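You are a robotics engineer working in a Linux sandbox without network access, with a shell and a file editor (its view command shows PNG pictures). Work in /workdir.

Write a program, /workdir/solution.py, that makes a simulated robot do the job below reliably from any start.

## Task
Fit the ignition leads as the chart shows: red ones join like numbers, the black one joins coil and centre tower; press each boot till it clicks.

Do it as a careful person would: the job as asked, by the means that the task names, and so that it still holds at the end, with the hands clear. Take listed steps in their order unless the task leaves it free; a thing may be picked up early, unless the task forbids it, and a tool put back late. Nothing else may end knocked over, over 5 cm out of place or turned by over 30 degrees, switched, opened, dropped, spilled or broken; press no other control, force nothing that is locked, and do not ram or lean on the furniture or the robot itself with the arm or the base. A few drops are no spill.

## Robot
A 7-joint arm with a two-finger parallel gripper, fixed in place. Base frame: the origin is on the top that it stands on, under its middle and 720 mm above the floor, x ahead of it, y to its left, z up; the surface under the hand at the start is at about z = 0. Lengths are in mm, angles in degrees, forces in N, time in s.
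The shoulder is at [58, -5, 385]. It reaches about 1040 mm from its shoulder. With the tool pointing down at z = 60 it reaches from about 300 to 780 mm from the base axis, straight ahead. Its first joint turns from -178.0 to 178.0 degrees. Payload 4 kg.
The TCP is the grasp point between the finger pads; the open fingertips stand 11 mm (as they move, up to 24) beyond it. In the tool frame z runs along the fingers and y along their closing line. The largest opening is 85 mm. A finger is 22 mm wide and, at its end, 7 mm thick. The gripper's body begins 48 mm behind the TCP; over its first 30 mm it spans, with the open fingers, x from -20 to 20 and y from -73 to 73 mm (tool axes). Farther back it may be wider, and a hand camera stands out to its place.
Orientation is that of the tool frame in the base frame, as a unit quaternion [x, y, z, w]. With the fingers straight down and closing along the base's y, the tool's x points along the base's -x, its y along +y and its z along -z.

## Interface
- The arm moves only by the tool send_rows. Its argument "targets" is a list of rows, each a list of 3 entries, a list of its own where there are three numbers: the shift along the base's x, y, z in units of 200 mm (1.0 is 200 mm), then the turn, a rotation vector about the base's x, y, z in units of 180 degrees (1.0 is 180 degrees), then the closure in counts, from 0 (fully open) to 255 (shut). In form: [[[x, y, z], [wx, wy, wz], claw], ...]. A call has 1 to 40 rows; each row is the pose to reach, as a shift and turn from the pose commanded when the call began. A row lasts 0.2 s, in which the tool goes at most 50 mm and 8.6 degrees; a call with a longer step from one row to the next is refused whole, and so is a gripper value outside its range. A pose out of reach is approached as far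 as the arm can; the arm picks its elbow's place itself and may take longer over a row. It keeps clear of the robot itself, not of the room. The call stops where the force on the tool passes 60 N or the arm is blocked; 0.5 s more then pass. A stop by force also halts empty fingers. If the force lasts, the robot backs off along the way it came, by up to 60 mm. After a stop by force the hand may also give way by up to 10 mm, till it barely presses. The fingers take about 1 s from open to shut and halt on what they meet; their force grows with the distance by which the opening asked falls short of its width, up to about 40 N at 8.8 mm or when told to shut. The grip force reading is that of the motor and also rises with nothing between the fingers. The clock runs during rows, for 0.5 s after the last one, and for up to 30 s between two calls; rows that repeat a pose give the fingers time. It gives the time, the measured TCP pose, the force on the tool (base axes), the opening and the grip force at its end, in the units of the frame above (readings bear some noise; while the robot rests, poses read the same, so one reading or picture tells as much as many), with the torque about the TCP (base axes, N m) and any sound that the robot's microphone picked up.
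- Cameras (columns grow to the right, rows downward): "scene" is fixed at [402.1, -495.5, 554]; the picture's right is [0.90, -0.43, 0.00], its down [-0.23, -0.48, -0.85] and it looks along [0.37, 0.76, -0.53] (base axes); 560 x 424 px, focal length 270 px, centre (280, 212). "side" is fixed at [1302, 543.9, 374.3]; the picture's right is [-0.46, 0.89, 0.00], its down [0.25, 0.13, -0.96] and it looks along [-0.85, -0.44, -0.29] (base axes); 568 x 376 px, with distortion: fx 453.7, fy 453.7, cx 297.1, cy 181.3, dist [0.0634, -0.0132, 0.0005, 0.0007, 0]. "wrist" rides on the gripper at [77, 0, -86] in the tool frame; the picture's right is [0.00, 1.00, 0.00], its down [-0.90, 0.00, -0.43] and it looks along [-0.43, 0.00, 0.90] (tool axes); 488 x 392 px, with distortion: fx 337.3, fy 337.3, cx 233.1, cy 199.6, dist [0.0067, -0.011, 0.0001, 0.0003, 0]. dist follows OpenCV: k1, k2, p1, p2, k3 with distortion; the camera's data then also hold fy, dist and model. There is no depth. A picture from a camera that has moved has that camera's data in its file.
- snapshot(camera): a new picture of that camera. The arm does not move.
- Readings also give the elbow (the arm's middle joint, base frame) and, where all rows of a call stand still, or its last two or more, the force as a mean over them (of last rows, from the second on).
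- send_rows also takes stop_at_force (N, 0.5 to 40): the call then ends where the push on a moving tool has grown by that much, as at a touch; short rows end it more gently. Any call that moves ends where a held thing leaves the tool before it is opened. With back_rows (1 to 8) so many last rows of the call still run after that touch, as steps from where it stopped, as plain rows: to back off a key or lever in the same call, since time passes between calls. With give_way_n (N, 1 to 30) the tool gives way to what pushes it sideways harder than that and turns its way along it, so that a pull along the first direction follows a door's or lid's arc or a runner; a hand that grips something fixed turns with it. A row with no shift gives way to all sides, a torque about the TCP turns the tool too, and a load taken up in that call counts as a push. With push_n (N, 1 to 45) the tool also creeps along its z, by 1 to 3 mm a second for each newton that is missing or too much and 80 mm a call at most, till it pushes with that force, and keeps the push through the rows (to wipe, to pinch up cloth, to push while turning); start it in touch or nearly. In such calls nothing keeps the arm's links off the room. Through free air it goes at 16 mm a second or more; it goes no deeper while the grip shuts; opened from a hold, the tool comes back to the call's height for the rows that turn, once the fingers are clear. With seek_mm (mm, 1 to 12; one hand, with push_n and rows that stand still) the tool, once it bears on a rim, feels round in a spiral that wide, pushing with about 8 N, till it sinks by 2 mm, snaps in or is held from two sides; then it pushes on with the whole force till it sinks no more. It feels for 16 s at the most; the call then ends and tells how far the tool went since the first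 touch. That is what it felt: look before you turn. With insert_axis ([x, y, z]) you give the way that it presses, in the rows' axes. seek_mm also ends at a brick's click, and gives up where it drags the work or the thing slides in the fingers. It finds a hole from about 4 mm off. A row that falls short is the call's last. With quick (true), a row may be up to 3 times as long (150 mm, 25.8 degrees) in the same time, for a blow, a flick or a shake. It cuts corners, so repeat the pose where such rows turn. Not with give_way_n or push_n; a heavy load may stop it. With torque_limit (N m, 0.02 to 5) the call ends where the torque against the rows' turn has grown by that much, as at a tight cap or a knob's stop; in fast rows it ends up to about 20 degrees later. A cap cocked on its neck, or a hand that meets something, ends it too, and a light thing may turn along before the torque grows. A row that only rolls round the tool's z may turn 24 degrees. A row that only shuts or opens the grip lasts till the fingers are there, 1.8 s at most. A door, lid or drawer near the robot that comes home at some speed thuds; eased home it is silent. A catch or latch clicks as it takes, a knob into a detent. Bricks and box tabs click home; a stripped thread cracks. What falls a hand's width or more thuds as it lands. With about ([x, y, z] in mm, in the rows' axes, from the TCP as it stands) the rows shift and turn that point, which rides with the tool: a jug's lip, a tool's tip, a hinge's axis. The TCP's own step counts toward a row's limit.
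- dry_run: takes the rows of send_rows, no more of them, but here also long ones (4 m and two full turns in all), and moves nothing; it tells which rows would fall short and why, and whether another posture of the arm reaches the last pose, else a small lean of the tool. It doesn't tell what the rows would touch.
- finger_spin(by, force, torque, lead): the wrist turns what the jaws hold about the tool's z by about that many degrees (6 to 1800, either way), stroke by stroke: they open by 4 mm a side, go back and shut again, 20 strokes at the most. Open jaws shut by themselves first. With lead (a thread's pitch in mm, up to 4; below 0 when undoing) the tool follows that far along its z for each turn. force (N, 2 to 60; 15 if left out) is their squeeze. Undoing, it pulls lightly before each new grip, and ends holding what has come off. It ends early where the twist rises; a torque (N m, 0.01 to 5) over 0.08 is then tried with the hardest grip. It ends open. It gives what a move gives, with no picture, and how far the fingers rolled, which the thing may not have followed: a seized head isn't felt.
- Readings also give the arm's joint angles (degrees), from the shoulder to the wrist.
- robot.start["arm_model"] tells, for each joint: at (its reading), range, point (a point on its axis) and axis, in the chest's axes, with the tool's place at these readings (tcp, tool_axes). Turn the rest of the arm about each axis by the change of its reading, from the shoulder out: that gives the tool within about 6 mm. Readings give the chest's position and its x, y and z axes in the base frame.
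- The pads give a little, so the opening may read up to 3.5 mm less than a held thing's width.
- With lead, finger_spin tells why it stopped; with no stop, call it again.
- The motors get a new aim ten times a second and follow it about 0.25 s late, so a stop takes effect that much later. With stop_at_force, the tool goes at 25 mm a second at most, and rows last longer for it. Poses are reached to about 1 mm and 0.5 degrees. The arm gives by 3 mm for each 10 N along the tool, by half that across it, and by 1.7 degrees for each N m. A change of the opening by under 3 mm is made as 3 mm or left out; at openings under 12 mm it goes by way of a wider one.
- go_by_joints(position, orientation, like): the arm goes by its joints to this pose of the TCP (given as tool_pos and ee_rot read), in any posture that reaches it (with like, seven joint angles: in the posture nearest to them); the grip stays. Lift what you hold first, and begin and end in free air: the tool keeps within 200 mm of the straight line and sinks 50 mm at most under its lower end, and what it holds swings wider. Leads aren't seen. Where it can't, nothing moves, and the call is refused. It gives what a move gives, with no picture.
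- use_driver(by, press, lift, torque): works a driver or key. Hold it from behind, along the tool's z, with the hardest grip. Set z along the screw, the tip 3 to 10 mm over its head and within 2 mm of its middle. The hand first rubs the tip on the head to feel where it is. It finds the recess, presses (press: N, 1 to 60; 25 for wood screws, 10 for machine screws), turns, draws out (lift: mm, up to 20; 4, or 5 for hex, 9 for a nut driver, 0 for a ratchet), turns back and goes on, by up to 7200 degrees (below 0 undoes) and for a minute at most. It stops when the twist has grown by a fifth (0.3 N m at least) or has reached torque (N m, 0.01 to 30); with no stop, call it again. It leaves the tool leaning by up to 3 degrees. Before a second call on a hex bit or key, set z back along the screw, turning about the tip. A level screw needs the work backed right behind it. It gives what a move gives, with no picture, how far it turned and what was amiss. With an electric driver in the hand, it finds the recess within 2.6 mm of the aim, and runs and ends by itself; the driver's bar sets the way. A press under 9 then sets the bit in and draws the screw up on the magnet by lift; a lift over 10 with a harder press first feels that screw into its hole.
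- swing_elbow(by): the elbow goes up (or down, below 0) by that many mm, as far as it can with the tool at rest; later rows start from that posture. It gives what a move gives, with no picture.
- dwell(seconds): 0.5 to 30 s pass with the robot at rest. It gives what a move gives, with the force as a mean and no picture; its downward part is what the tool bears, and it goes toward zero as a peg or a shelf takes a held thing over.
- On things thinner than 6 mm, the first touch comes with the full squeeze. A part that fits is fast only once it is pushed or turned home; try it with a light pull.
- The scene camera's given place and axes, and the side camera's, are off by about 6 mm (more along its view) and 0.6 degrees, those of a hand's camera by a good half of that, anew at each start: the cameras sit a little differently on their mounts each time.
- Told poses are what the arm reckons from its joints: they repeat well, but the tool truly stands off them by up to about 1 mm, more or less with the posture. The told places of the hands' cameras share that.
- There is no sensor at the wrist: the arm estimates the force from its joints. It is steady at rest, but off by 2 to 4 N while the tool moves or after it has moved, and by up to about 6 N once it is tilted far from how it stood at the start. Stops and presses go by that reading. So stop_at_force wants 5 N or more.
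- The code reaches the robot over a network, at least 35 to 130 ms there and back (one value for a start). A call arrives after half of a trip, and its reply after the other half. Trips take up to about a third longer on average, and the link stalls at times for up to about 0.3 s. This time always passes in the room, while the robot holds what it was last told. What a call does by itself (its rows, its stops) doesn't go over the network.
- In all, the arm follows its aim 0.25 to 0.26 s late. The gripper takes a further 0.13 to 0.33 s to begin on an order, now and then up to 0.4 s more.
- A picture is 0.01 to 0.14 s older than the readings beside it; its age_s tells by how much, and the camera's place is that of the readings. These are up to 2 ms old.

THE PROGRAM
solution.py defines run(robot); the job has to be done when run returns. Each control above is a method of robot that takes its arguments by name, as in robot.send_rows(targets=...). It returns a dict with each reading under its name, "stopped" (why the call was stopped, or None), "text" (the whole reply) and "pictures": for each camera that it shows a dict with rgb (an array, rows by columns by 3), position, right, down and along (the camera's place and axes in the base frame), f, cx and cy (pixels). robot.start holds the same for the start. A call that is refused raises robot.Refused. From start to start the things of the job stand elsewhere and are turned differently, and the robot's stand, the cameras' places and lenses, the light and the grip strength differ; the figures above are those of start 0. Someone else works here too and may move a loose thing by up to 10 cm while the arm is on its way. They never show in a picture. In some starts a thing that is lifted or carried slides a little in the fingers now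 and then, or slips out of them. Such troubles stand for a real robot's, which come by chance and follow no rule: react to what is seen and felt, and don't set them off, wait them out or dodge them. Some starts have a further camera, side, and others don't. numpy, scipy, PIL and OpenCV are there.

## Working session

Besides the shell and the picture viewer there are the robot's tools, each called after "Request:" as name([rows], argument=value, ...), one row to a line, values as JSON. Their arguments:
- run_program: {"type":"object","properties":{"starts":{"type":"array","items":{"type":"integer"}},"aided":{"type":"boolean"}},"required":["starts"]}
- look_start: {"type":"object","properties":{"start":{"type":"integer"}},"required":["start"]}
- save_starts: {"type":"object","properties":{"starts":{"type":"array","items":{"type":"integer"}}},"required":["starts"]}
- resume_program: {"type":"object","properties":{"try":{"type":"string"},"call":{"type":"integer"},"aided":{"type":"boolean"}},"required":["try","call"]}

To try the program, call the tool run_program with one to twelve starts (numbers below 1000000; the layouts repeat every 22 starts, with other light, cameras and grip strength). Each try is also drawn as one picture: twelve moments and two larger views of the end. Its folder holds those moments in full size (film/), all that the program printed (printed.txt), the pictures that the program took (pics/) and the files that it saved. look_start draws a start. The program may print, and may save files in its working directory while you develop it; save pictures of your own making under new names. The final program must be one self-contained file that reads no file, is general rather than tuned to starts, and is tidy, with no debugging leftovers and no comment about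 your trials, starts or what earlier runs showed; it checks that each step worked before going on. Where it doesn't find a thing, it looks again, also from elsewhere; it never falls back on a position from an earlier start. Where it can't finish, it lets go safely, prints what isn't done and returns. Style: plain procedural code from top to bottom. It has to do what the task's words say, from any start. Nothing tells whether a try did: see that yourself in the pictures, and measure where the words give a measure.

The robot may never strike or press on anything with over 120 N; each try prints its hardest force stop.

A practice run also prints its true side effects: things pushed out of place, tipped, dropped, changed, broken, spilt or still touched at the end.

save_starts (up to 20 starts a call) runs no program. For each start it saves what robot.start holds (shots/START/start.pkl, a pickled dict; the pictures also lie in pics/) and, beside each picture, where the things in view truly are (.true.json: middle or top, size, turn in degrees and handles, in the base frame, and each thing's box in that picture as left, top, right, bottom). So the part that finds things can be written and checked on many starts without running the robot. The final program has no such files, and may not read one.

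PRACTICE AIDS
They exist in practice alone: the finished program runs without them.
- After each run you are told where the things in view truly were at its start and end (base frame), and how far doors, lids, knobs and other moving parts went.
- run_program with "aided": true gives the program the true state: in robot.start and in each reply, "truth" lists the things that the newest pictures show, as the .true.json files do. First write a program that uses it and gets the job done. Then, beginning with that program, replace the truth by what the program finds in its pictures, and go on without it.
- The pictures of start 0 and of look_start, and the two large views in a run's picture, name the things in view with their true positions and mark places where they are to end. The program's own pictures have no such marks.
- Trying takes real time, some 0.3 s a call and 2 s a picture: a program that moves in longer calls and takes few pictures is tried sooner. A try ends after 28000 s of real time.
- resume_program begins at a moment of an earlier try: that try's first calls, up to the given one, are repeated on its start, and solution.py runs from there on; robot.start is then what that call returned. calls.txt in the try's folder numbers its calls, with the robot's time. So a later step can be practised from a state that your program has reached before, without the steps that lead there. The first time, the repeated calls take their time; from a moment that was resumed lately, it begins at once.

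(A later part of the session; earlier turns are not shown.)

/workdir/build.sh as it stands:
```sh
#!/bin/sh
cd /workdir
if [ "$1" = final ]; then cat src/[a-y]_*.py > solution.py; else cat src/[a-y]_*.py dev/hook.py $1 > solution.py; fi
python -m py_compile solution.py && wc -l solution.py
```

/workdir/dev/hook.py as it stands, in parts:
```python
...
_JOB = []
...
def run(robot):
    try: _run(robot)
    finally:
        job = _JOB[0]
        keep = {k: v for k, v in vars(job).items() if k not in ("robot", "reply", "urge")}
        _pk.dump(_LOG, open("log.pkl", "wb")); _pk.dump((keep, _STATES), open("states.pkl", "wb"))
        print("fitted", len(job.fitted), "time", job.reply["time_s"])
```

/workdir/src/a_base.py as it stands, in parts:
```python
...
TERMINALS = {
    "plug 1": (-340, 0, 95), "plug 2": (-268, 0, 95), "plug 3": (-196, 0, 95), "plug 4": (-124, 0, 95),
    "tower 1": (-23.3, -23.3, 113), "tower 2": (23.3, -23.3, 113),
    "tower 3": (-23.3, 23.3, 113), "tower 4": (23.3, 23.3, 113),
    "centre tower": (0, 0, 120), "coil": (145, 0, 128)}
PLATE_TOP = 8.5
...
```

View /workdir/runs/012_start0/film.png

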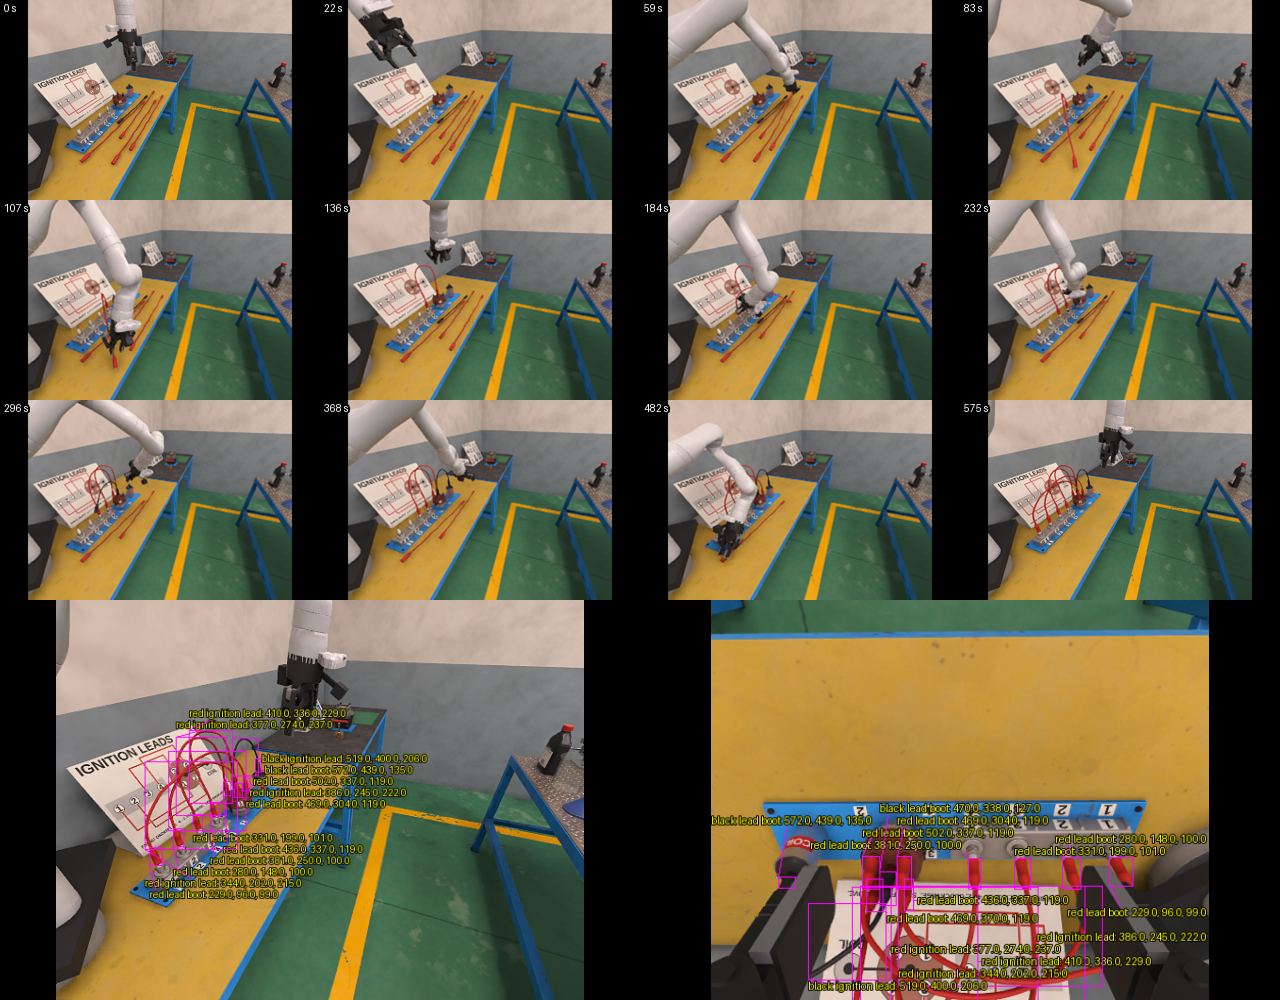

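```bash
cd /workdir && cp solution.py dev/v1.py; grep -E "plan_fit|press|True views|False|black .*tower|black .*coil| ! [A-Za-z]+ \['[^h]" runs/012_start9/dev.txt | cut -c1-200
```

```text
  32.8 plan_fit [pic 10, cpu 0.9] plug 4 mouth [-299. -272.    8.] slant 45 depth 6.5 open 30 head 90 long 0 cost 0.4 [ 0.   0.4  0.   0.   0.  44.5]
  48.4 look_closely [pic 13, cpu 0.3] True views 3 score 0.93 moved [-1.  -1.   0.2] err [-0.1  0.2  0.5] tilt 90 true 90
  74.4 press [pic 15, cpu 0.0] home 3.0:1,1,1 7.3:0,-1,1 9.7:-1,-1,3 13.6:0,-3,5 14.7:-2,-3,10 15.9:-2,-4,15 21.2:-1,-3,13*
  94.3 plan_fit [pic 19, cpu 0.3] tower 4 mouth [ 175. -222.    7.] slant 55 depth 6.5 open 30 head 60 long 0 cost 13.4 [ 1.5  5.1  0.9  6.3  1.1 27.5]
 104.2 look_closely [pic 22, cpu 0.3] True views 3 score 0.91 moved [-0.6 -0.3 -0.7] err [0.8 1.8 0.2] tilt 51 true 52
 126.8 press [pic 24, cpu 0.0] home 3.7:0,0,2 6.5:0,-3,5 9.7:1,-4,8 12.9:0,-4,8 14.1:-1,-3,13 18.8:0,-1,12*
 145.0 plan_fit [pic 28, cpu 0.6] plug 3 mouth [-403. -245.    8.] slant 45 depth 6.5 open 30 head 100 long 0 cost 1.0 [ 0.  1.  0.  0.  0. 41.]
 156.3 look_closely [pic 31, cpu 0.3] True views 3 score 0.94 moved [-0.9 -0.9 -0.7] err [-0.6  1.   0.5] tilt 90 true 90
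 183.1 press [pic 33, cpu 0.0] home 4.0:0,0,0 6.7:0,-2,3 10.2:-1,-4,5 14.0:-1,-2,5 14.9:-2,-4,9 15.6:-2,-4,13 21.3:-3,-3,11*
 190.6   ! None ['out of reach, approached as far as the arm can: row 4 (row 4: joint 6 at its end (1 is at the shoulder); short by 9.0 mm and 1.0 degrees)'] [-0.4  0.3  0.7] [ 85.9  69.   32.4   6.4 
 203.1 plan_fit [pic 37, cpu 0.4] tower 3 mouth [ 119. -207.    7.] slant 55 depth 6.5 open 30 head 60 long 0 cost 17.8 [ 1.6 10.9  0.   5.3  1.7 49.6]
 212.4 look_closely [pic 40, cpu 0.2] True views 3 score 0.93 moved [-0.1 -0.3 -1. ] err [0.6 1.1 0.9] tilt 49 true 50
 235.4 press [pic 42, cpu 0.0] home 3.0:1,0,-1 5.9:2,-2,1 9.2:1,-3,5 12.3:0,-3,6 14.0:1,-3,11 18.7:0,-4,11*
 254.2 plan_fit [pic 46, cpu 0.4] centre tower mouth [222. -91.   8.] slant 55 depth 4.0 open 30 head 80 long 0 cost 10.0 [ 4.6  6.6  1.7  1.3  0.4 25.1]
 264.9 look_closely [pic 49, cpu 0.3] True views 3 score 0.92 moved [0.3 0.4 0.6] err [1.5 2.  0.5] tilt 90 true 90
 289.0 press [pic 51, cpu 0.0] home 2.7:-1,0,0 5.8:0,-1,2 9.4:-1,-2,3 10.9:-2,-2,9 12.3:0,-3,14 16.2:-1,-2,15*
        black 32 centre tower 0.80 [  0.   0. 101.] z-1.00 |  0.81 [-234.   -5.  117.] z-0.74
 306.8 plan_fit [pic 55, cpu 0.3] coil mouth [-234.   -5.  117.] slant 45 depth 6.5 open 30 head 60 long 0 cost 28.4 [ 0.2 12.8  0.1  4.8 10.7 46.2]
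 316.4 look_closely [pic 58, cpu 0.3] True views 3 score 0.80 moved [-0.4 -0.2  1.3] err [0.4 0.8 0. ] tilt 43 true 41
 337.4 press [pic 60, cpu 0.0] home 2.7:0,1,0 6.6:0,-1,2 10.6:0,-1,4 12.1:0,-2,9 13.6:-1,-1,16 17.4:-1,-1,16*
 355.1 plan_fit [pic 64, cpu 0.5] plug 2 mouth [-415. -172.    8.] slant 45 depth 6.5 open 30 head 110 long 0 cost 0.9 [ 0.   0.9  0.   0.   0.  45.6]
 365.2 look_closely [pic 67, cpu 0.3] True views 3 score 0.94 moved [-1.6 -0.9  0. ] err [-0.8 -0.1  0.5] tilt 90 true 90
 392.5 press [pic 69, cpu 0.0] home 3.0:1,-1,-1 6.9:-1,-1,1 9.6:-3,-3,3 13.1:-2,-3,4 14.1:-3,-3,7 15.1:-3,-3,11 16.1:-2,-4,14 21.0:-1,-4,14*
 404.2   ! None ['out of reach, approached as far as the arm can: row 4 (row 4: joint 4, 6 at its end (1 is at the shoulder); short by 11.0 mm and 1.0 degrees)'] [0.  2.7 0.9] [ 85.3  71.   97.8   2.1
 418.2 plan_fit [pic 73, cpu 0.4] tower 2 mouth [  86. -131.    7.] slant 45 depth 6.5 open 30 head 120 long 0 cost 0.8 [ 0.2  0.6  0.   0.2  0.  53.2]
 426.6 look_closely [pic 76, cpu 0.3] True views 3 score 0.93 moved [ 0.  -0.2 -0.3] err [0.3 0.9 0.1] tilt 52 true 52
 449.2 press [pic 78, cpu 0.0] home 2.7:0,0,0 6.2:0,0,0 8.8:0,-3,4 12.6:0,-3,5 14.2:-1,-4,10 18.8:0,-5,10*
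 466.3 plan_fit [pic 82, cpu 0.4] plug 1 mouth [-333. -190.    8.] slant 45 depth 6.5 open 30 head 120 long 0 cost 2.1 [ 0.   2.1  0.   0.   0.  50.5]
 475.7 look_closely [pic 85, cpu 0.3] True views 3 score 0.93 moved [-0.8 -0.3 -0.4] err [0.  0.  0.5] tilt 90 true 90
 503.2 press [pic 87, cpu 0.0] home 3.3:-1,1,-2 6.9:0,0,1 9.5:0,-1,3 11.0:0,-2,7 14.1:-2,-2,8 14.9:-3,-4,12 15.9:-4,-5,15 21.2:-3,-3,14*
 509.3   ! None ['out of reach, approached as far as the arm can: row 3 (row 3: joint 4 at its end (1 is at the shoulder); short by 10.0 mm and 0.0 degrees)'] [-1.9  0.2  1. ] [81.  85.5 24.9  1.6 19.
 522.0 plan_fit [pic 91, cpu 0.5] tower 1 mouth [  18. -102.    6.] slant 45 depth 6.5 open 30 head 100 long 0 cost 0.6 [ 0.   0.6  0.   0.   0.  49.3]
 530.2 look_closely [pic 94, cpu 0.3] True views 3 score 0.94 moved [-0.1 -0.3 -0.5] err [-0.3  1.5  0.3] tilt 47 true 48
 552.5 press [pic 96, cpu 0.0] home 3.7:-1,0,-1 6.8:-2,-2,0 9.4:-2,-3,4 12.7:-1,-3,6 14.2:-2,-3,11 18.8:-1,-2,11*
```

```bash
cd /workdir && python - <<'E'
s=open('src/a_base.py').read()
s=s.replace(', 0, 95)',', 0, 94)').replace('(0, 0, 120), "coil": (145, 0, 128)','(0, 0, 121), "coil": (145, 0, 129)')
open('src/a_base.py','w').write(s)
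s=open('dev/hook.py').read()
s=s.replace('''        job = _JOB[0]
''','''        job = _JOB[0]
        import os
''')
open('dev/hook.py','w').write(s)
E
./build.sh; df -h /workdir | tail -1; du -sh runs/012_start0
```

```text
1168 solution.py
/dev/vda        252G  2.0G   80G   3% /
85M	runs/012_start0
```

Request:
run_program(starts=[1,2,3,4,5,6,7,8,10,11,12,19], aided=true)

```text
start 1: the program ran to its end; ended at 461 s after 305 calls; force stops 0; side effects: none; picture: runs/013_start1/film.png
truly, at the start (base frame, mm): red ignition lead middle [556.0, -132.0, 4.0]; red lead boot middle [734.0, -311.0, 8.0], turned -135.0 degrees; red lead boot middle [378.0, 46.0, 8.0], turned -135.0 degrees; red ignition lead middle [592.0, -225.0, 4.0]; red lead boot middle [771.0, -401.0, 8.0], turned -134.0 degrees; red lead boot middle [411.0, -49.0, 8.0], turned -134.0 degrees; red ignition lead middle [463.0, -135.0, 4.0]; red lead boot middle [638.0, -317.0, 8.0], turned -136.0 degrees; red lead boot middle [288.0, 46.0, 8.0], turned -136.0 degrees; red ignition lead middle [526.0, -256.0, 4.0]; red lead boot middle [701.0, -437.0, 8.0], turned -136.0 degrees; red lead boot middle [350.0, -75.0, 8.0], turned -136.0 degrees; black ignition lead middle [368.0, -162.0, 5.0]; black lead boot middle [480.0, -273.0, 8.0], turned -135.0 degrees; black lead boot middle [257.0, -52.0, 8.0], turned -135.0 degrees; lead chart middle [261.0, -522.0, 133.0], turned 136.0 degrees
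truly, at the end (base frame, mm): red ignition lead middle [358.0, -325.0, 238.0]; red lead boot middle [423.0, -361.0, 100.0], turned -113.0 degrees; red lead boot middle [302.0, -273.0, 119.0], turned -42.0 degrees; red ignition lead middle [591.0, -225.0, 4.0]; red lead boot middle [772.0, -401.0, 8.0], turned -134.0 degrees; red lead boot middle [411.0, -49.0, 8.0], turned -134.0 degrees; red ignition lead middle [463.0, -135.0, 4.0]; red lead boot middle [638.0, -317.0, 8.0], turned -136.0 degrees; red lead boot middle [288.0, 46.0, 8.0], turned -136.0 degrees; red ignition lead middle [400.0, -366.0, 236.0]; red lead boot middle [474.0, -412.0, 99.0], turned -113.0 degrees; red lead boot middle [335.0, -306.0, 119.0], turned -17.0 degrees; black ignition lead middle [279.0, -198.0, 176.0]; black lead boot middle [335.0, -272.0, 128.0], turned -117.0 degrees; black lead boot middle [214.0, -104.0, 93.0], turned 51.0 degrees
Not done: ('centre tower', 'coil')
fitted 5 time 461.2

start 2: the program ran to its end; ended at 479 s after 300 calls; force stops 0; side effects: none; picture: runs/013_start2/film.png
truly, at the start (base frame, mm): red ignition lead middle [577.0, -151.0, 4.0]; red lead boot middle [757.0, -327.0, 8.0], turned -134.0 degrees; red lead boot middle [397.0, 26.0, 8.0], turned -134.0 degrees; red ignition lead middle [574.0, -244.0, 6.0]; red lead boot middle [684.0, -464.0, 23.0], turned -142.0 degrees; red lead boot middle [414.0, -51.0, 8.0], turned -137.0 degrees; red ignition lead middle [435.0, -186.0, 10.0]; red lead boot middle [611.0, -366.0, 9.0], turned 52.0 degrees; red lead boot middle [271.0, 4.0, 8.0], turned -140.0 degrees; red ignition lead middle [530.0, -295.0, 4.0]; red lead boot middle [700.0, -482.0, 8.0], turned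 -138.0 degrees; red lead boot middle [358.0, -112.0, 8.0], turned -137.0 degrees; black ignition lead middle [376.0, -175.0, 5.0]; black lead boot middle [489.0, -285.0, 8.0], turned -134.0 degrees; black lead boot middle [263.0, -66.0, 8.0], turned -134.0 degrees; lead chart middle [246.0, -480.0, 133.0], turned 136.0 degrees
truly, at the end (base frame, mm): red ignition lead middle [355.0, -326.0, 238.0]; red lead boot middle [423.0, -361.0, 99.0], turned -123.0 degrees; red lead boot middle [301.0, -273.0, 120.0], turned -7.0 degrees; red ignition lead middle [398.0, -366.0, 236.0]; red lead boot middle [474.0, -411.0, 99.0], turned -143.0 degrees; red lead boot middle [335.0, -306.0, 119.0], turned -29.0 degrees; red ignition lead middle [430.0, -189.0, 9.0]; red lead boot middle [594.0, -380.0, 9.0], turned 51.0 degrees; red lead boot middle [262.0, -2.0, 9.0], turned 48.0 degrees; red ignition lead middle [531.0, -294.0, 4.0]; red lead boot middle [700.0, -481.0, 8.0], turned -138.0 degrees; red lead boot middle [353.0, -116.0, 8.0], turned -132.0 degrees; black ignition lead middle [376.0, -175.0, 5.0]; black lead boot middle [489.0, -285.0, 8.0], turned -134.0 degrees; black lead boot middle [263.0, -66.0, 8.0], turned -134.0 degrees
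Not done: ('centre tower', 'coil')
fitted 4 time 478.4

start 3: the program ran to its end; ended at 616 s after 439 calls; force stops 0; side effects: none; picture: runs/013_start3/film.png
truly, at the start (base frame, mm): red ignition lead middle [658.0, 162.0, 4.0]; red lead boot middle [475.0, -11.0, 8.0], turned 134.0 degrees; red lead boot middle [841.0, 335.0, 8.0], turned 133.0 degrees; red ignition lead middle [518.0, 106.0, 4.0]; red lead boot middle [328.0, -60.0, 8.0], turned 130.0 degrees; red lead boot middle [705.0, 275.0, 8.0], turned 132.0 degrees; red ignition lead middle [570.0, 181.0, 8.0]; red lead boot middle [462.0, -44.0, 22.0], turned 165.0 degrees; red lead boot middle [717.0, 384.0, 8.0], turned 140.0 degrees; red ignition lead middle [444.0, 144.0, 8.0]; red lead boot middle [291.0, -56.0, 10.0], turned 133.0 degrees; red lead boot middle [599.0, 342.0, 9.0], turned -39.0 degrees; black ignition lead middle [551.0, 276.0, 5.0]; black lead boot middle [443.0, 162.0, 8.0], turned 137.0 degrees; black lead boot middle [660.0, 390.0, 8.0], turned 137.0 degrees
truly, at the end (base frame, mm): red ignition lead middle [380.0, 269.0, 238.0]; red lead boot middle [331.0, 199.0, 99.0], turned 23.0 degrees; red lead boot middle [436.0, 337.0, 119.0], turned 8.0 degrees; red ignition lead middle [413.0, 306.0, 237.0]; red lead boot middle [381.0, 248.0, 99.0], turned -99.0 degrees; red lead boot middle [469.0, 370.0, 119.0], turned -62.0 degrees; red ignition lead middle [387.0, 242.0, 223.0]; red lead boot middle [280.0, 148.0, 99.0], turned 76.0 degrees; red lead boot middle [502.0, 337.0, 119.0], turned 103.0 degrees; red ignition lead middle [345.0, 200.0, 216.0]; red lead boot middle [229.0, 97.0, 100.0], turned -68.0 degrees; red lead boot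 middle [469.0, 304.0, 119.0], turned 148.0 degrees; black ignition lead middle [520.0, 390.0, 210.0]; black lead boot middle [572.0, 439.0, 135.0], turned -160.0 degrees; black lead boot middle [470.0, 337.0, 127.0], turned -41.0 degrees
fitted 10 time 615.5

start 4: the program ran to its end; ended at 429 s after 288 calls; force stops 0; side effects: none; picture: runs/013_start4/film.png
truly, at the start (base frame, mm): red ignition lead middle [578.0, -82.0, 4.0]; red lead boot middle [761.0, -256.0, 8.0], turned -133.0 degrees; red lead boot middle [395.0, 90.0, 8.0], turned -133.0 degrees; red ignition lead middle [658.0, -289.0, 5.0]; red lead boot middle [805.0, -491.0, 9.0], turned -134.0 degrees; red lead boot middle [537.0, -69.0, 9.0], turned -150.0 degrees; red ignition lead middle [535.0, -144.0, 7.0]; red lead boot middle [731.0, -298.0, 9.0], turned -126.0 degrees; red lead boot middle [374.0, 48.0, 8.0], turned -147.0 degrees; red ignition lead middle [570.0, -271.0, 4.0]; red lead boot middle [736.0, -460.0, 8.0], turned -139.0 degrees; red lead boot middle [403.0, -81.0, 8.0], turned -139.0 degrees; black ignition lead middle [391.0, -109.0, 5.0]; black lead boot middle [493.0, -229.0, 8.0], turned -139.0 degrees; black lead boot middle [289.0, 10.0, 8.0], turned -139.0 degrees; lead chart middle [300.0, -474.0, 133.0], turned 129.0 degrees
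truly, at the end (base frame, mm): red ignition lead middle [391.0, -291.0, 237.0]; red lead boot middle [458.0, -325.0, 99.0], turned -112.0 degrees; red lead boot middle [337.0, -238.0, 119.0], turned -28.0 degrees; red ignition lead middle [659.0, -288.0, 4.0]; red lead boot middle [805.0, -492.0, 8.0], turned -138.0 degrees; red lead boot middle [528.0, -73.0, 8.0], turned -148.0 degrees; red ignition lead middle [535.0, -143.0, 7.0]; red lead boot middle [731.0, -298.0, 9.0], turned -126.0 degrees; red lead boot middle [374.0, 48.0, 8.0], turned -147.0 degrees; red ignition lead middle [434.0, -331.0, 236.0]; red lead boot middle [509.0, -376.0, 99.0], turned -103.0 degrees; red lead boot middle [370.0, -271.0, 120.0], turned -66.0 degrees; black ignition lead middle [286.0, -193.0, 174.0]; black lead boot middle [370.0, -237.0, 128.0], turned -144.0 degrees; black lead boot middle [187.0, -134.0, 91.0], turned 125.0 degrees
Not done: ('centre tower', 'coil')
fitted 5 time 429.4

start 5: the program ran to its end; ended at 601 s after 414 calls; force stops 0; side effects: none; picture: runs/013_start5/film.png
truly, at the start (base frame, mm): red ignition lead middle [596.0, 169.0, 8.0]; red lead boot middle [359.0, 100.0, 10.0], turned 91.0 degrees; red lead boot middle [794.0, 312.0, 8.0], turned 141.0 degrees; red ignition lead middle [551.0, 78.0, 4.0]; red lead boot middle [437.0, -142.0, -2.0], turned 144.0 degrees; red lead boot middle [711.0, 271.0, 8.0], turned 135.0 degrees; red ignition lead middle [583.0, 185.0, 4.0]; red lead boot middle [402.0, 10.0, 8.0], turned 134.0 degrees; red lead boot middle [765.0, 360.0, 8.0], turned 134.0 degrees; red ignition lead middle [447.0, 87.0, 4.0]; red lead boot middle [284.0, -105.0, 8.0], turned 140.0 degrees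; red lead boot middle [609.0, 280.0, 8.0], turned 140.0 degrees; black ignition lead middle [564.0, 263.0, 5.0]; black lead boot middle [447.0, 159.0, 8.0], turned 132.0 degrees; black lead boot middle [681.0, 368.0, 8.0], turned 132.0 degrees; lead chart middle [322.0, 513.0, 133.0], turned 44.0 degrees
truly, at the end (base frame, mm): red ignition lead middle [415.0, 313.0, 238.0]; red lead boot middle [382.0, 250.0, 101.0], turned -124.0 degrees; red lead boot middle [469.0, 370.0, 119.0], turned -62.0 degrees; red ignition lead middle [342.0, 206.0, 217.0]; red lead boot middle [229.0, 97.0, 100.0], turned 117.0 degrees; red lead boot middle [469.0, 304.0, 119.0], turned -35.0 degrees; red ignition lead middle [385.0, 248.0, 220.0]; red lead boot middle [280.0, 147.0, 99.0], turned 157.0 degrees; red lead boot middle [502.0, 337.0, 119.0], turned -113.0 degrees; red ignition lead middle [379.0, 272.0, 236.0]; red lead boot middle [331.0, 199.0, 99.0], turned 158.0 degrees; red lead boot middle [436.0, 337.0, 119.0], turned -129.0 degrees; black ignition lead middle [519.0, 401.0, 206.0]; black lead boot middle [572.0, 439.0, 135.0], turned 174.0 degrees; black lead boot middle [470.0, 338.0, 127.0], turned -32.0 degrees
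fitted 10 time 601.1

start 6: the program ran to its end; ended at 208 s after 136 calls; force stops 0; side effects: ig red1 a is still touched; picture: runs/013_start6/film.png
truly, at the start (base frame, mm): red ignition lead middle [627.0, 158.0, 4.0]; red lead boot middle [465.0, -36.0, 8.0], turned 140.0 degrees; red lead boot middle [789.0, 351.0, 8.0], turned 140.0 degrees; red ignition lead middle [525.0, 68.0, 4.0]; red lead boot middle [357.0, -120.0, 8.0], turned 138.0 degrees; red lead boot middle [692.0, 257.0, 8.0], turned 138.0 degrees; red ignition lead middle [613.0, 272.0, 4.0]; red lead boot middle [450.0, 80.0, 8.0], turned 140.0 degrees; red lead boot middle [777.0, 464.0, 8.0], turned 140.0 degrees; red ignition lead middle [437.0, 100.0, 4.0]; red lead boot middle [268.0, -88.0, 8.0], turned 138.0 degrees; red lead boot middle [605.0, 287.0, 8.0], turned 138.0 degrees; black ignition lead middle [579.0, 301.0, 5.0]; black lead boot middle [470.0, 188.0, 8.0], turned 136.0 degrees; black lead boot middle [688.0, 414.0, 8.0], turned 136.0 degrees; lead chart middle [334.0, 509.0, 133.0], turned 51.0 degrees
truly, at the end (base frame, mm): red ignition lead middle [310.0, 297.0, 187.0]; red lead boot middle [104.0, 193.0, 116.0], turned 130.0 degrees; red lead boot middle [469.0, 369.0, 119.0], turned -62.0 degrees; red ignition lead middle [519.0, 74.0, 4.0]; red lead boot middle [357.0, -118.0, 8.0], turned 147.0 degrees; red lead boot middle [692.0, 257.0, 8.0], turned 139.0 degrees; red ignition lead middle [613.0, 272.0, 4.0]; red lead boot middle [450.0, 80.0, 8.0], turned 140.0 degrees; red lead boot middle [777.0, 464.0, 8.0], turned 140.0 degrees; red ignition lead middle [434.0, 102.0, 4.0]; red lead boot middle [269.0, -87.0,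 8.0], turned 141.0 degrees; red lead boot middle [605.0, 287.0, 8.0], turned 138.0 degrees; black ignition lead middle [579.0, 301.0, 5.0]; black lead boot middle [470.0, 188.0, 8.0], turned 136.0 degrees; black lead boot middle [688.0, 414.0, 8.0], turned 136.0 degrees
Not done: ('tower 4', 'plug 4')
fitted 1 time 207.7

start 7: the program ran to its end; ended at 454 s after 307 calls; force stops 0; side effects: none; picture: runs/013_start7/film.png
truly, at the start (base frame, mm): red ignition lead middle [488.0, -59.0, 5.0]; red lead boot middle [665.0, -235.0, 8.0], turned 39.0 degrees; red lead boot middle [280.0, 81.0, 9.0], turned -119.0 degrees; red ignition lead middle [559.0, -205.0, 4.0]; red lead boot middle [721.0, -390.0, 8.0], turned -153.0 degrees; red lead boot middle [347.0, -76.0, 8.0], turned -113.0 degrees; red ignition lead middle [506.0, -150.0, 8.0]; red lead boot middle [658.0, -351.0, 8.0], turned -141.0 degrees; red lead boot middle [362.0, 57.0, 10.0], turned -153.0 degrees; red ignition lead middle [531.0, -275.0, 4.0]; red lead boot middle [715.0, -446.0, 8.0], turned -133.0 degrees; red lead boot middle [346.0, -103.0, 8.0], turned -133.0 degrees; black ignition lead middle [379.0, -182.0, 5.0]; black lead boot middle [494.0, -289.0, 8.0], turned -133.0 degrees; black lead boot middle [265.0, -75.0, 8.0], turned -133.0 degrees
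truly, at the end (base frame, mm): red ignition lead middle [487.0, -60.0, 5.0]; red lead boot middle [665.0, -235.0, 8.0], turned 39.0 degrees; red lead boot middle [280.0, 81.0, 9.0], turned -122.0 degrees; red ignition lead middle [396.0, -364.0, 235.0]; red lead boot middle [474.0, -412.0, 99.0], turned -112.0 degrees; red lead boot middle [335.0, -306.0, 119.0], turned -54.0 degrees; red ignition lead middle [465.0, -182.0, 6.0]; red lead boot middle [647.0, -351.0, 8.0], turned 55.0 degrees; red lead boot middle [343.0, 31.0, 14.0], turned -166.0 degrees; red ignition lead middle [357.0, -324.0, 237.0]; red lead boot middle [423.0, -361.0, 99.0], turned -103.0 degrees; red lead boot middle [302.0, -273.0, 119.0], turned -82.0 degrees; black ignition lead middle [256.0, -218.0, 172.0]; black lead boot middle [335.0, -273.0, 127.0], turned -157.0 degrees; black lead boot middle [164.0, -149.0, 89.0], turned 125.0 degrees
Not done: ('centre tower', 'coil')
fitted 5 time 454.4

start 8: the program ran to its end; ended at 714 s after 503 calls; force stops 0; side effects: none; picture: runs/013_start8/film.png
truly, at the start (base frame, mm): red ignition lead middle [512.0, -160.0, 4.0]; red lead boot middle [695.0, -332.0, 8.0], turned -133.0 degrees; red lead boot middle [328.0, 12.0, 8.0], turned -133.0 degrees; red ignition lead middle [582.0, -277.0, 4.0]; red lead boot middle [761.0, -455.0, 8.0], turned -135.0 degrees; red lead boot middle [403.0, -100.0, 8.0], turned -135.0 degrees; red ignition lead middle [392.0, -160.0, 4.0]; red lead boot middle [572.0, -337.0, 8.0], turned -134.0 degrees; red lead boot middle [212.0, 16.0, 8.0], turned -135.0 degrees; red ignition lead middle [504.0, -287.0, 4.0]; red lead boot middle [684.0, -464.0, 8.0], turned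 -134.0 degrees; red lead boot middle [324.0, -111.0, 8.0], turned -134.0 degrees; black ignition lead middle [359.0, -235.0, 5.0]; black lead boot middle [469.0, -347.0, 8.0], turned -136.0 degrees; black lead boot middle [250.0, -122.0, 8.0], turned -136.0 degrees
truly, at the end (base frame, mm): red ignition lead middle [318.0, -362.0, 237.0]; red lead boot middle [387.0, -396.0, 100.0], turned -123.0 degrees; red lead boot middle [266.0, -308.0, 119.0], turned -40.0 degrees; red ignition lead middle [361.0, -403.0, 237.0]; red lead boot middle [438.0, -447.0, 100.0], turned -158.0 degrees; red lead boot middle [299.0, -342.0, 119.0], turned 38.0 degrees; red ignition lead middle [432.0, -435.0, 215.0]; red lead boot middle [540.0, -549.0, 99.0], turned -102.0 degrees; red lead boot middle [332.0, -309.0, 120.0], turned 14.0 degrees; red ignition lead middle [389.0, -393.0, 221.0]; red lead boot middle [489.0, -498.0, 99.0], turned -103.0 degrees; red lead boot middle [299.0, -276.0, 119.0], turned 3.0 degrees; black ignition lead middle [242.0, -260.0, 210.0]; black lead boot middle [198.0, -206.0, 135.0], turned -110.0 degrees; black lead boot middle [298.0, -308.0, 127.0], turned 115.0 degrees
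fitted 10 time 714.1

start 10: the program ran to its end; ended at 204 s after 130 calls; force stops 0; side effects: ig red1 a is still touched; picture: runs/013_start10/film.png
truly, at the start (base frame, mm): red ignition lead middle [617.0, 152.0, 4.0]; red lead boot middle [448.0, -35.0, 8.0], turned 138.0 degrees; red lead boot middle [787.0, 338.0, 8.0], turned 138.0 degrees; red ignition lead middle [423.0, 73.0, 4.0]; red lead boot middle [200.0, -43.0, 8.0], turned 113.0 degrees; red lead boot middle [635.0, 209.0, 8.0], turned 125.0 degrees; red ignition lead middle [583.0, 239.0, 6.0]; red lead boot middle [437.0, 34.0, 10.0], turned 134.0 degrees; red lead boot middle [729.0, 444.0, 8.0], turned 142.0 degrees; red ignition lead middle [465.0, 150.0, 7.0]; red lead boot middle [257.0, 8.0, 9.0], turned -50.0 degrees; red lead boot middle [678.0, 284.0, 9.0], turned 117.0 degrees; black ignition lead middle [549.0, 272.0, 5.0]; black lead boot middle [439.0, 160.0, 8.0], turned 136.0 degrees; black lead boot middle [659.0, 385.0, 8.0], turned 136.0 degrees; lead chart middle [285.0, 456.0, 133.0], turned 50.0 degrees
truly, at the end (base frame, mm): red ignition lead middle [312.0, 295.0, 187.0]; red lead boot middle [106.0, 189.0, 116.0], turned 131.0 degrees; red lead boot middle [469.0, 369.0, 119.0], turned -62.0 degrees; red ignition lead middle [423.0, 73.0, 4.0]; red lead boot middle [200.0, -43.0, 8.0], turned 113.0 degrees; red lead boot middle [635.0, 209.0, 8.0], turned 125.0 degrees; red ignition lead middle [583.0, 239.0, 6.0]; red lead boot middle [436.0, 34.0, 10.0], turned 133.0 degrees; red lead boot middle [729.0, 444.0, 8.0], turned 142.0 degrees; red ignition lead middle [465.0, 150.0, 7.0]; red lead boot middle [257.0, 8.0, 9.0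], turned -50.0 degrees; red lead boot middle [678.0, 284.0, 9.0], turned 118.0 degrees; black ignition lead middle [549.0, 272.0, 5.0]; black lead boot middle [439.0, 160.0, 8.0], turned 136.0 degrees; black lead boot middle [659.0, 385.0, 8.0], turned 136.0 degrees
Not done: ('tower 4', 'plug 4')
fitted 1 time 203.3

start 11: the program ran to its end; ended at 451 s after 305 calls; force stops 0; side effects: none; picture: runs/013_start11/film.png
truly, at the start (base frame, mm): red ignition lead middle [657.0, 180.0, 4.0]; red lead boot middle [494.0, -12.0, 8.0], turned 140.0 degrees; red lead boot middle [820.0, 372.0, 8.0], turned 140.0 degrees; red ignition lead middle [530.0, 106.0, 4.0]; red lead boot middle [354.0, -74.0, 8.0], turned 136.0 degrees; red lead boot middle [706.0, 286.0, 8.0], turned 136.0 degrees; red ignition lead middle [588.0, 214.0, 4.0]; red lead boot middle [420.0, 26.0, 8.0], turned 138.0 degrees; red lead boot middle [756.0, 402.0, 8.0], turned 138.0 degrees; red ignition lead middle [451.0, 107.0, 4.0]; red lead boot middle [271.0, -69.0, 8.0], turned 134.0 degrees; red lead boot middle [624.0, 290.0, 8.0], turned 140.0 degrees; black ignition lead middle [563.0, 283.0, 5.0]; black lead boot middle [461.0, 164.0, 8.0], turned 139.0 degrees; black lead boot middle [666.0, 402.0, 8.0], turned 139.0 degrees; lead chart middle [299.0, 417.0, 133.0], turned 46.0 degrees
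truly, at the end (base frame, mm): red ignition lead middle [657.0, 180.0, 4.0]; red lead boot middle [494.0, -12.0, 8.0], turned 140.0 degrees; red lead boot middle [820.0, 372.0, 8.0], turned 140.0 degrees; red ignition lead middle [467.0, 359.0, 96.0]; red lead boot middle [641.0, 394.0, 11.0], turned 82.0 degrees; red lead boot middle [382.0, 249.0, 99.0], turned -22.0 degrees; red ignition lead middle [588.0, 214.0, 4.0]; red lead boot middle [419.0, 27.0, 8.0], turned 138.0 degrees; red lead boot middle [756.0, 402.0, 8.0], turned 139.0 degrees; red ignition lead middle [377.0, 273.0, 236.0]; red lead boot middle [331.0, 198.0, 99.0], turned 157.0 degrees; red lead boot middle [436.0, 337.0, 119.0], turned -118.0 degrees; black ignition lead middle [505.0, 426.0, 172.0]; black lead boot middle [469.0, 337.0, 127.0], turned 118.0 degrees; black lead boot middle [551.0, 532.0, 89.0], turned 59.0 degrees
Not done: ('centre tower', 'coil')
fitted 5 time 451.0

start 12: the program ran to its end; ended at 183 s after 128 calls; force stops 0; side effects: none; picture: runs/013_start12/film.png
truly, at the start (base frame, mm): red ignition lead middle [398.0, 132.0, 4.0]; red lead boot middle [649.0, 155.0, 8.0], turned -85.0 degrees; red lead boot middle [147.0, 109.0, 8.0], turned -88.0 degrees; red ignition lead middle [531.0, 63.0, 11.0]; red lead boot middle [776.0, 106.0, 8.0], turned 90.0 degrees; red lead boot middle [300.0, -32.0, 18.0], turned -64.0 degrees; red ignition lead middle [484.0, 79.0, 4.0]; red lead boot middle [736.0, 75.0, 8.0], turned -91.0 degrees; red lead boot middle [232.0, 83.0, 8.0], turned -91.0 degrees; red ignition lead middle [651.0, 2.0, 4.0]; red lead boot middle [901.0, -27.0, 8.0], turned -96.0 degrees; red lead boot middle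 [400.0, 28.0, 8.0], turned -95.0 degrees; black ignition lead middle [407.0, -38.0, 10.0]; black lead boot middle [562.0, -61.0, 16.0], turned 83.0 degrees; black lead boot middle [251.0, -18.0, 8.0], turned -97.0 degrees
truly, at the end (base frame, mm): red ignition lead middle [398.0, 132.0, 4.0]; red lead boot middle [649.0, 155.0, 8.0], turned -85.0 degrees; red lead boot middle [147.0, 109.0, 8.0], turned -88.0 degrees; red ignition lead middle [531.0, 62.0, 11.0]; red lead boot middle [776.0, 107.0, 9.0], turned 92.0 degrees; red lead boot middle [300.0, -33.0, 17.0], turned -62.0 degrees; red ignition lead middle [484.0, 79.0, 4.0]; red lead boot middle [736.0, 75.0, 8.0], turned -91.0 degrees; red lead boot middle [232.0, 84.0, 8.0], turned -90.0 degrees; red ignition lead middle [467.0, -70.0, 111.0]; red lead boot middle [554.0, -106.0, 100.0], turned -78.0 degrees; red lead boot middle [344.0, 58.0, 9.0], turned -130.0 degrees; black ignition lead middle [407.0, -38.0, 9.0]; black lead boot middle [562.0, -61.0, 16.0], turned 83.0 degrees; black lead boot middle [252.0, -18.0, 9.0], turned -98.0 degrees
Not done: ('tower 4', 'plug 4')
fitted 1 time 182.7

start 19: the program ran to its end; ended at 449 s after 286 calls; force stops 2, the hardest at 85 N; side effects: none; picture: runs/013_start19/film.png
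truly, at the start (base frame, mm): red ignition lead middle [553.0, -181.0, 4.0]; red lead boot middle [730.0, -360.0, 8.0], turned -135.0 degrees; red lead boot middle [375.0, -1.0, 8.0], turned -135.0 degrees; red ignition lead middle [573.0, -291.0, 4.0]; red lead boot middle [745.0, -476.0, 8.0], turned -137.0 degrees; red lead boot middle [407.0, -102.0, 8.0], turned -141.0 degrees; red ignition lead middle [356.0, -186.0, 7.0]; red lead boot middle [570.0, -320.0, 8.0], turned 61.0 degrees; red lead boot middle [146.0, -47.0, 9.0], turned -127.0 degrees; red ignition lead middle [449.0, -217.0, 4.0]; red lead boot middle [579.0, -432.0, 8.0], turned -145.0 degrees; red lead boot middle [310.0, -7.0, 8.0], turned -140.0 degrees; black ignition lead middle [393.0, -261.0, 5.0]; black lead boot middle [506.0, -371.0, 8.0], turned -135.0 degrees; black lead boot middle [278.0, -154.0, 8.0], turned -132.0 degrees; lead chart middle [208.0, -532.0, 133.0], turned 133.0 degrees
truly, at the end (base frame, mm): red ignition lead middle [325.0, -362.0, 237.0]; red lead boot middle [389.0, -396.0, 100.0], turned -111.0 degrees; red lead boot middle [266.0, -309.0, 119.0], turned -32.0 degrees; red ignition lead middle [364.0, -400.0, 236.0]; red lead boot middle [438.0, -447.0, 99.0], turned -122.0 degrees; red lead boot middle [299.0, -341.0, 119.0], turned -17.0 degrees; red ignition lead middle [358.0, -185.0, 7.0]; red lead boot middle [571.0, -321.0, 8.0], turned 62.0 degrees; red lead boot middle [147.0, -47.0, 9.0], turned -126.0 degrees; red ignition lead middle [448.0, -217.0, 4.0]; red lead boot middle [579.0, -432.0, 8.0], turned -145.0 degrees; red lead boot middle [310.0, -7.0, 8.0], turned -141.0 degrees; black ignition lead middle [393.0, -261.0, 5.0]; black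 lead boot middle [506.0, -371.0, 8.0], turned -135.0 degrees; black lead boot middle [278.0, -154.0, 8.0], turned -131.0 degrees
Not done: ('centre tower', 'coil')
fitted 4 time 448.7
```

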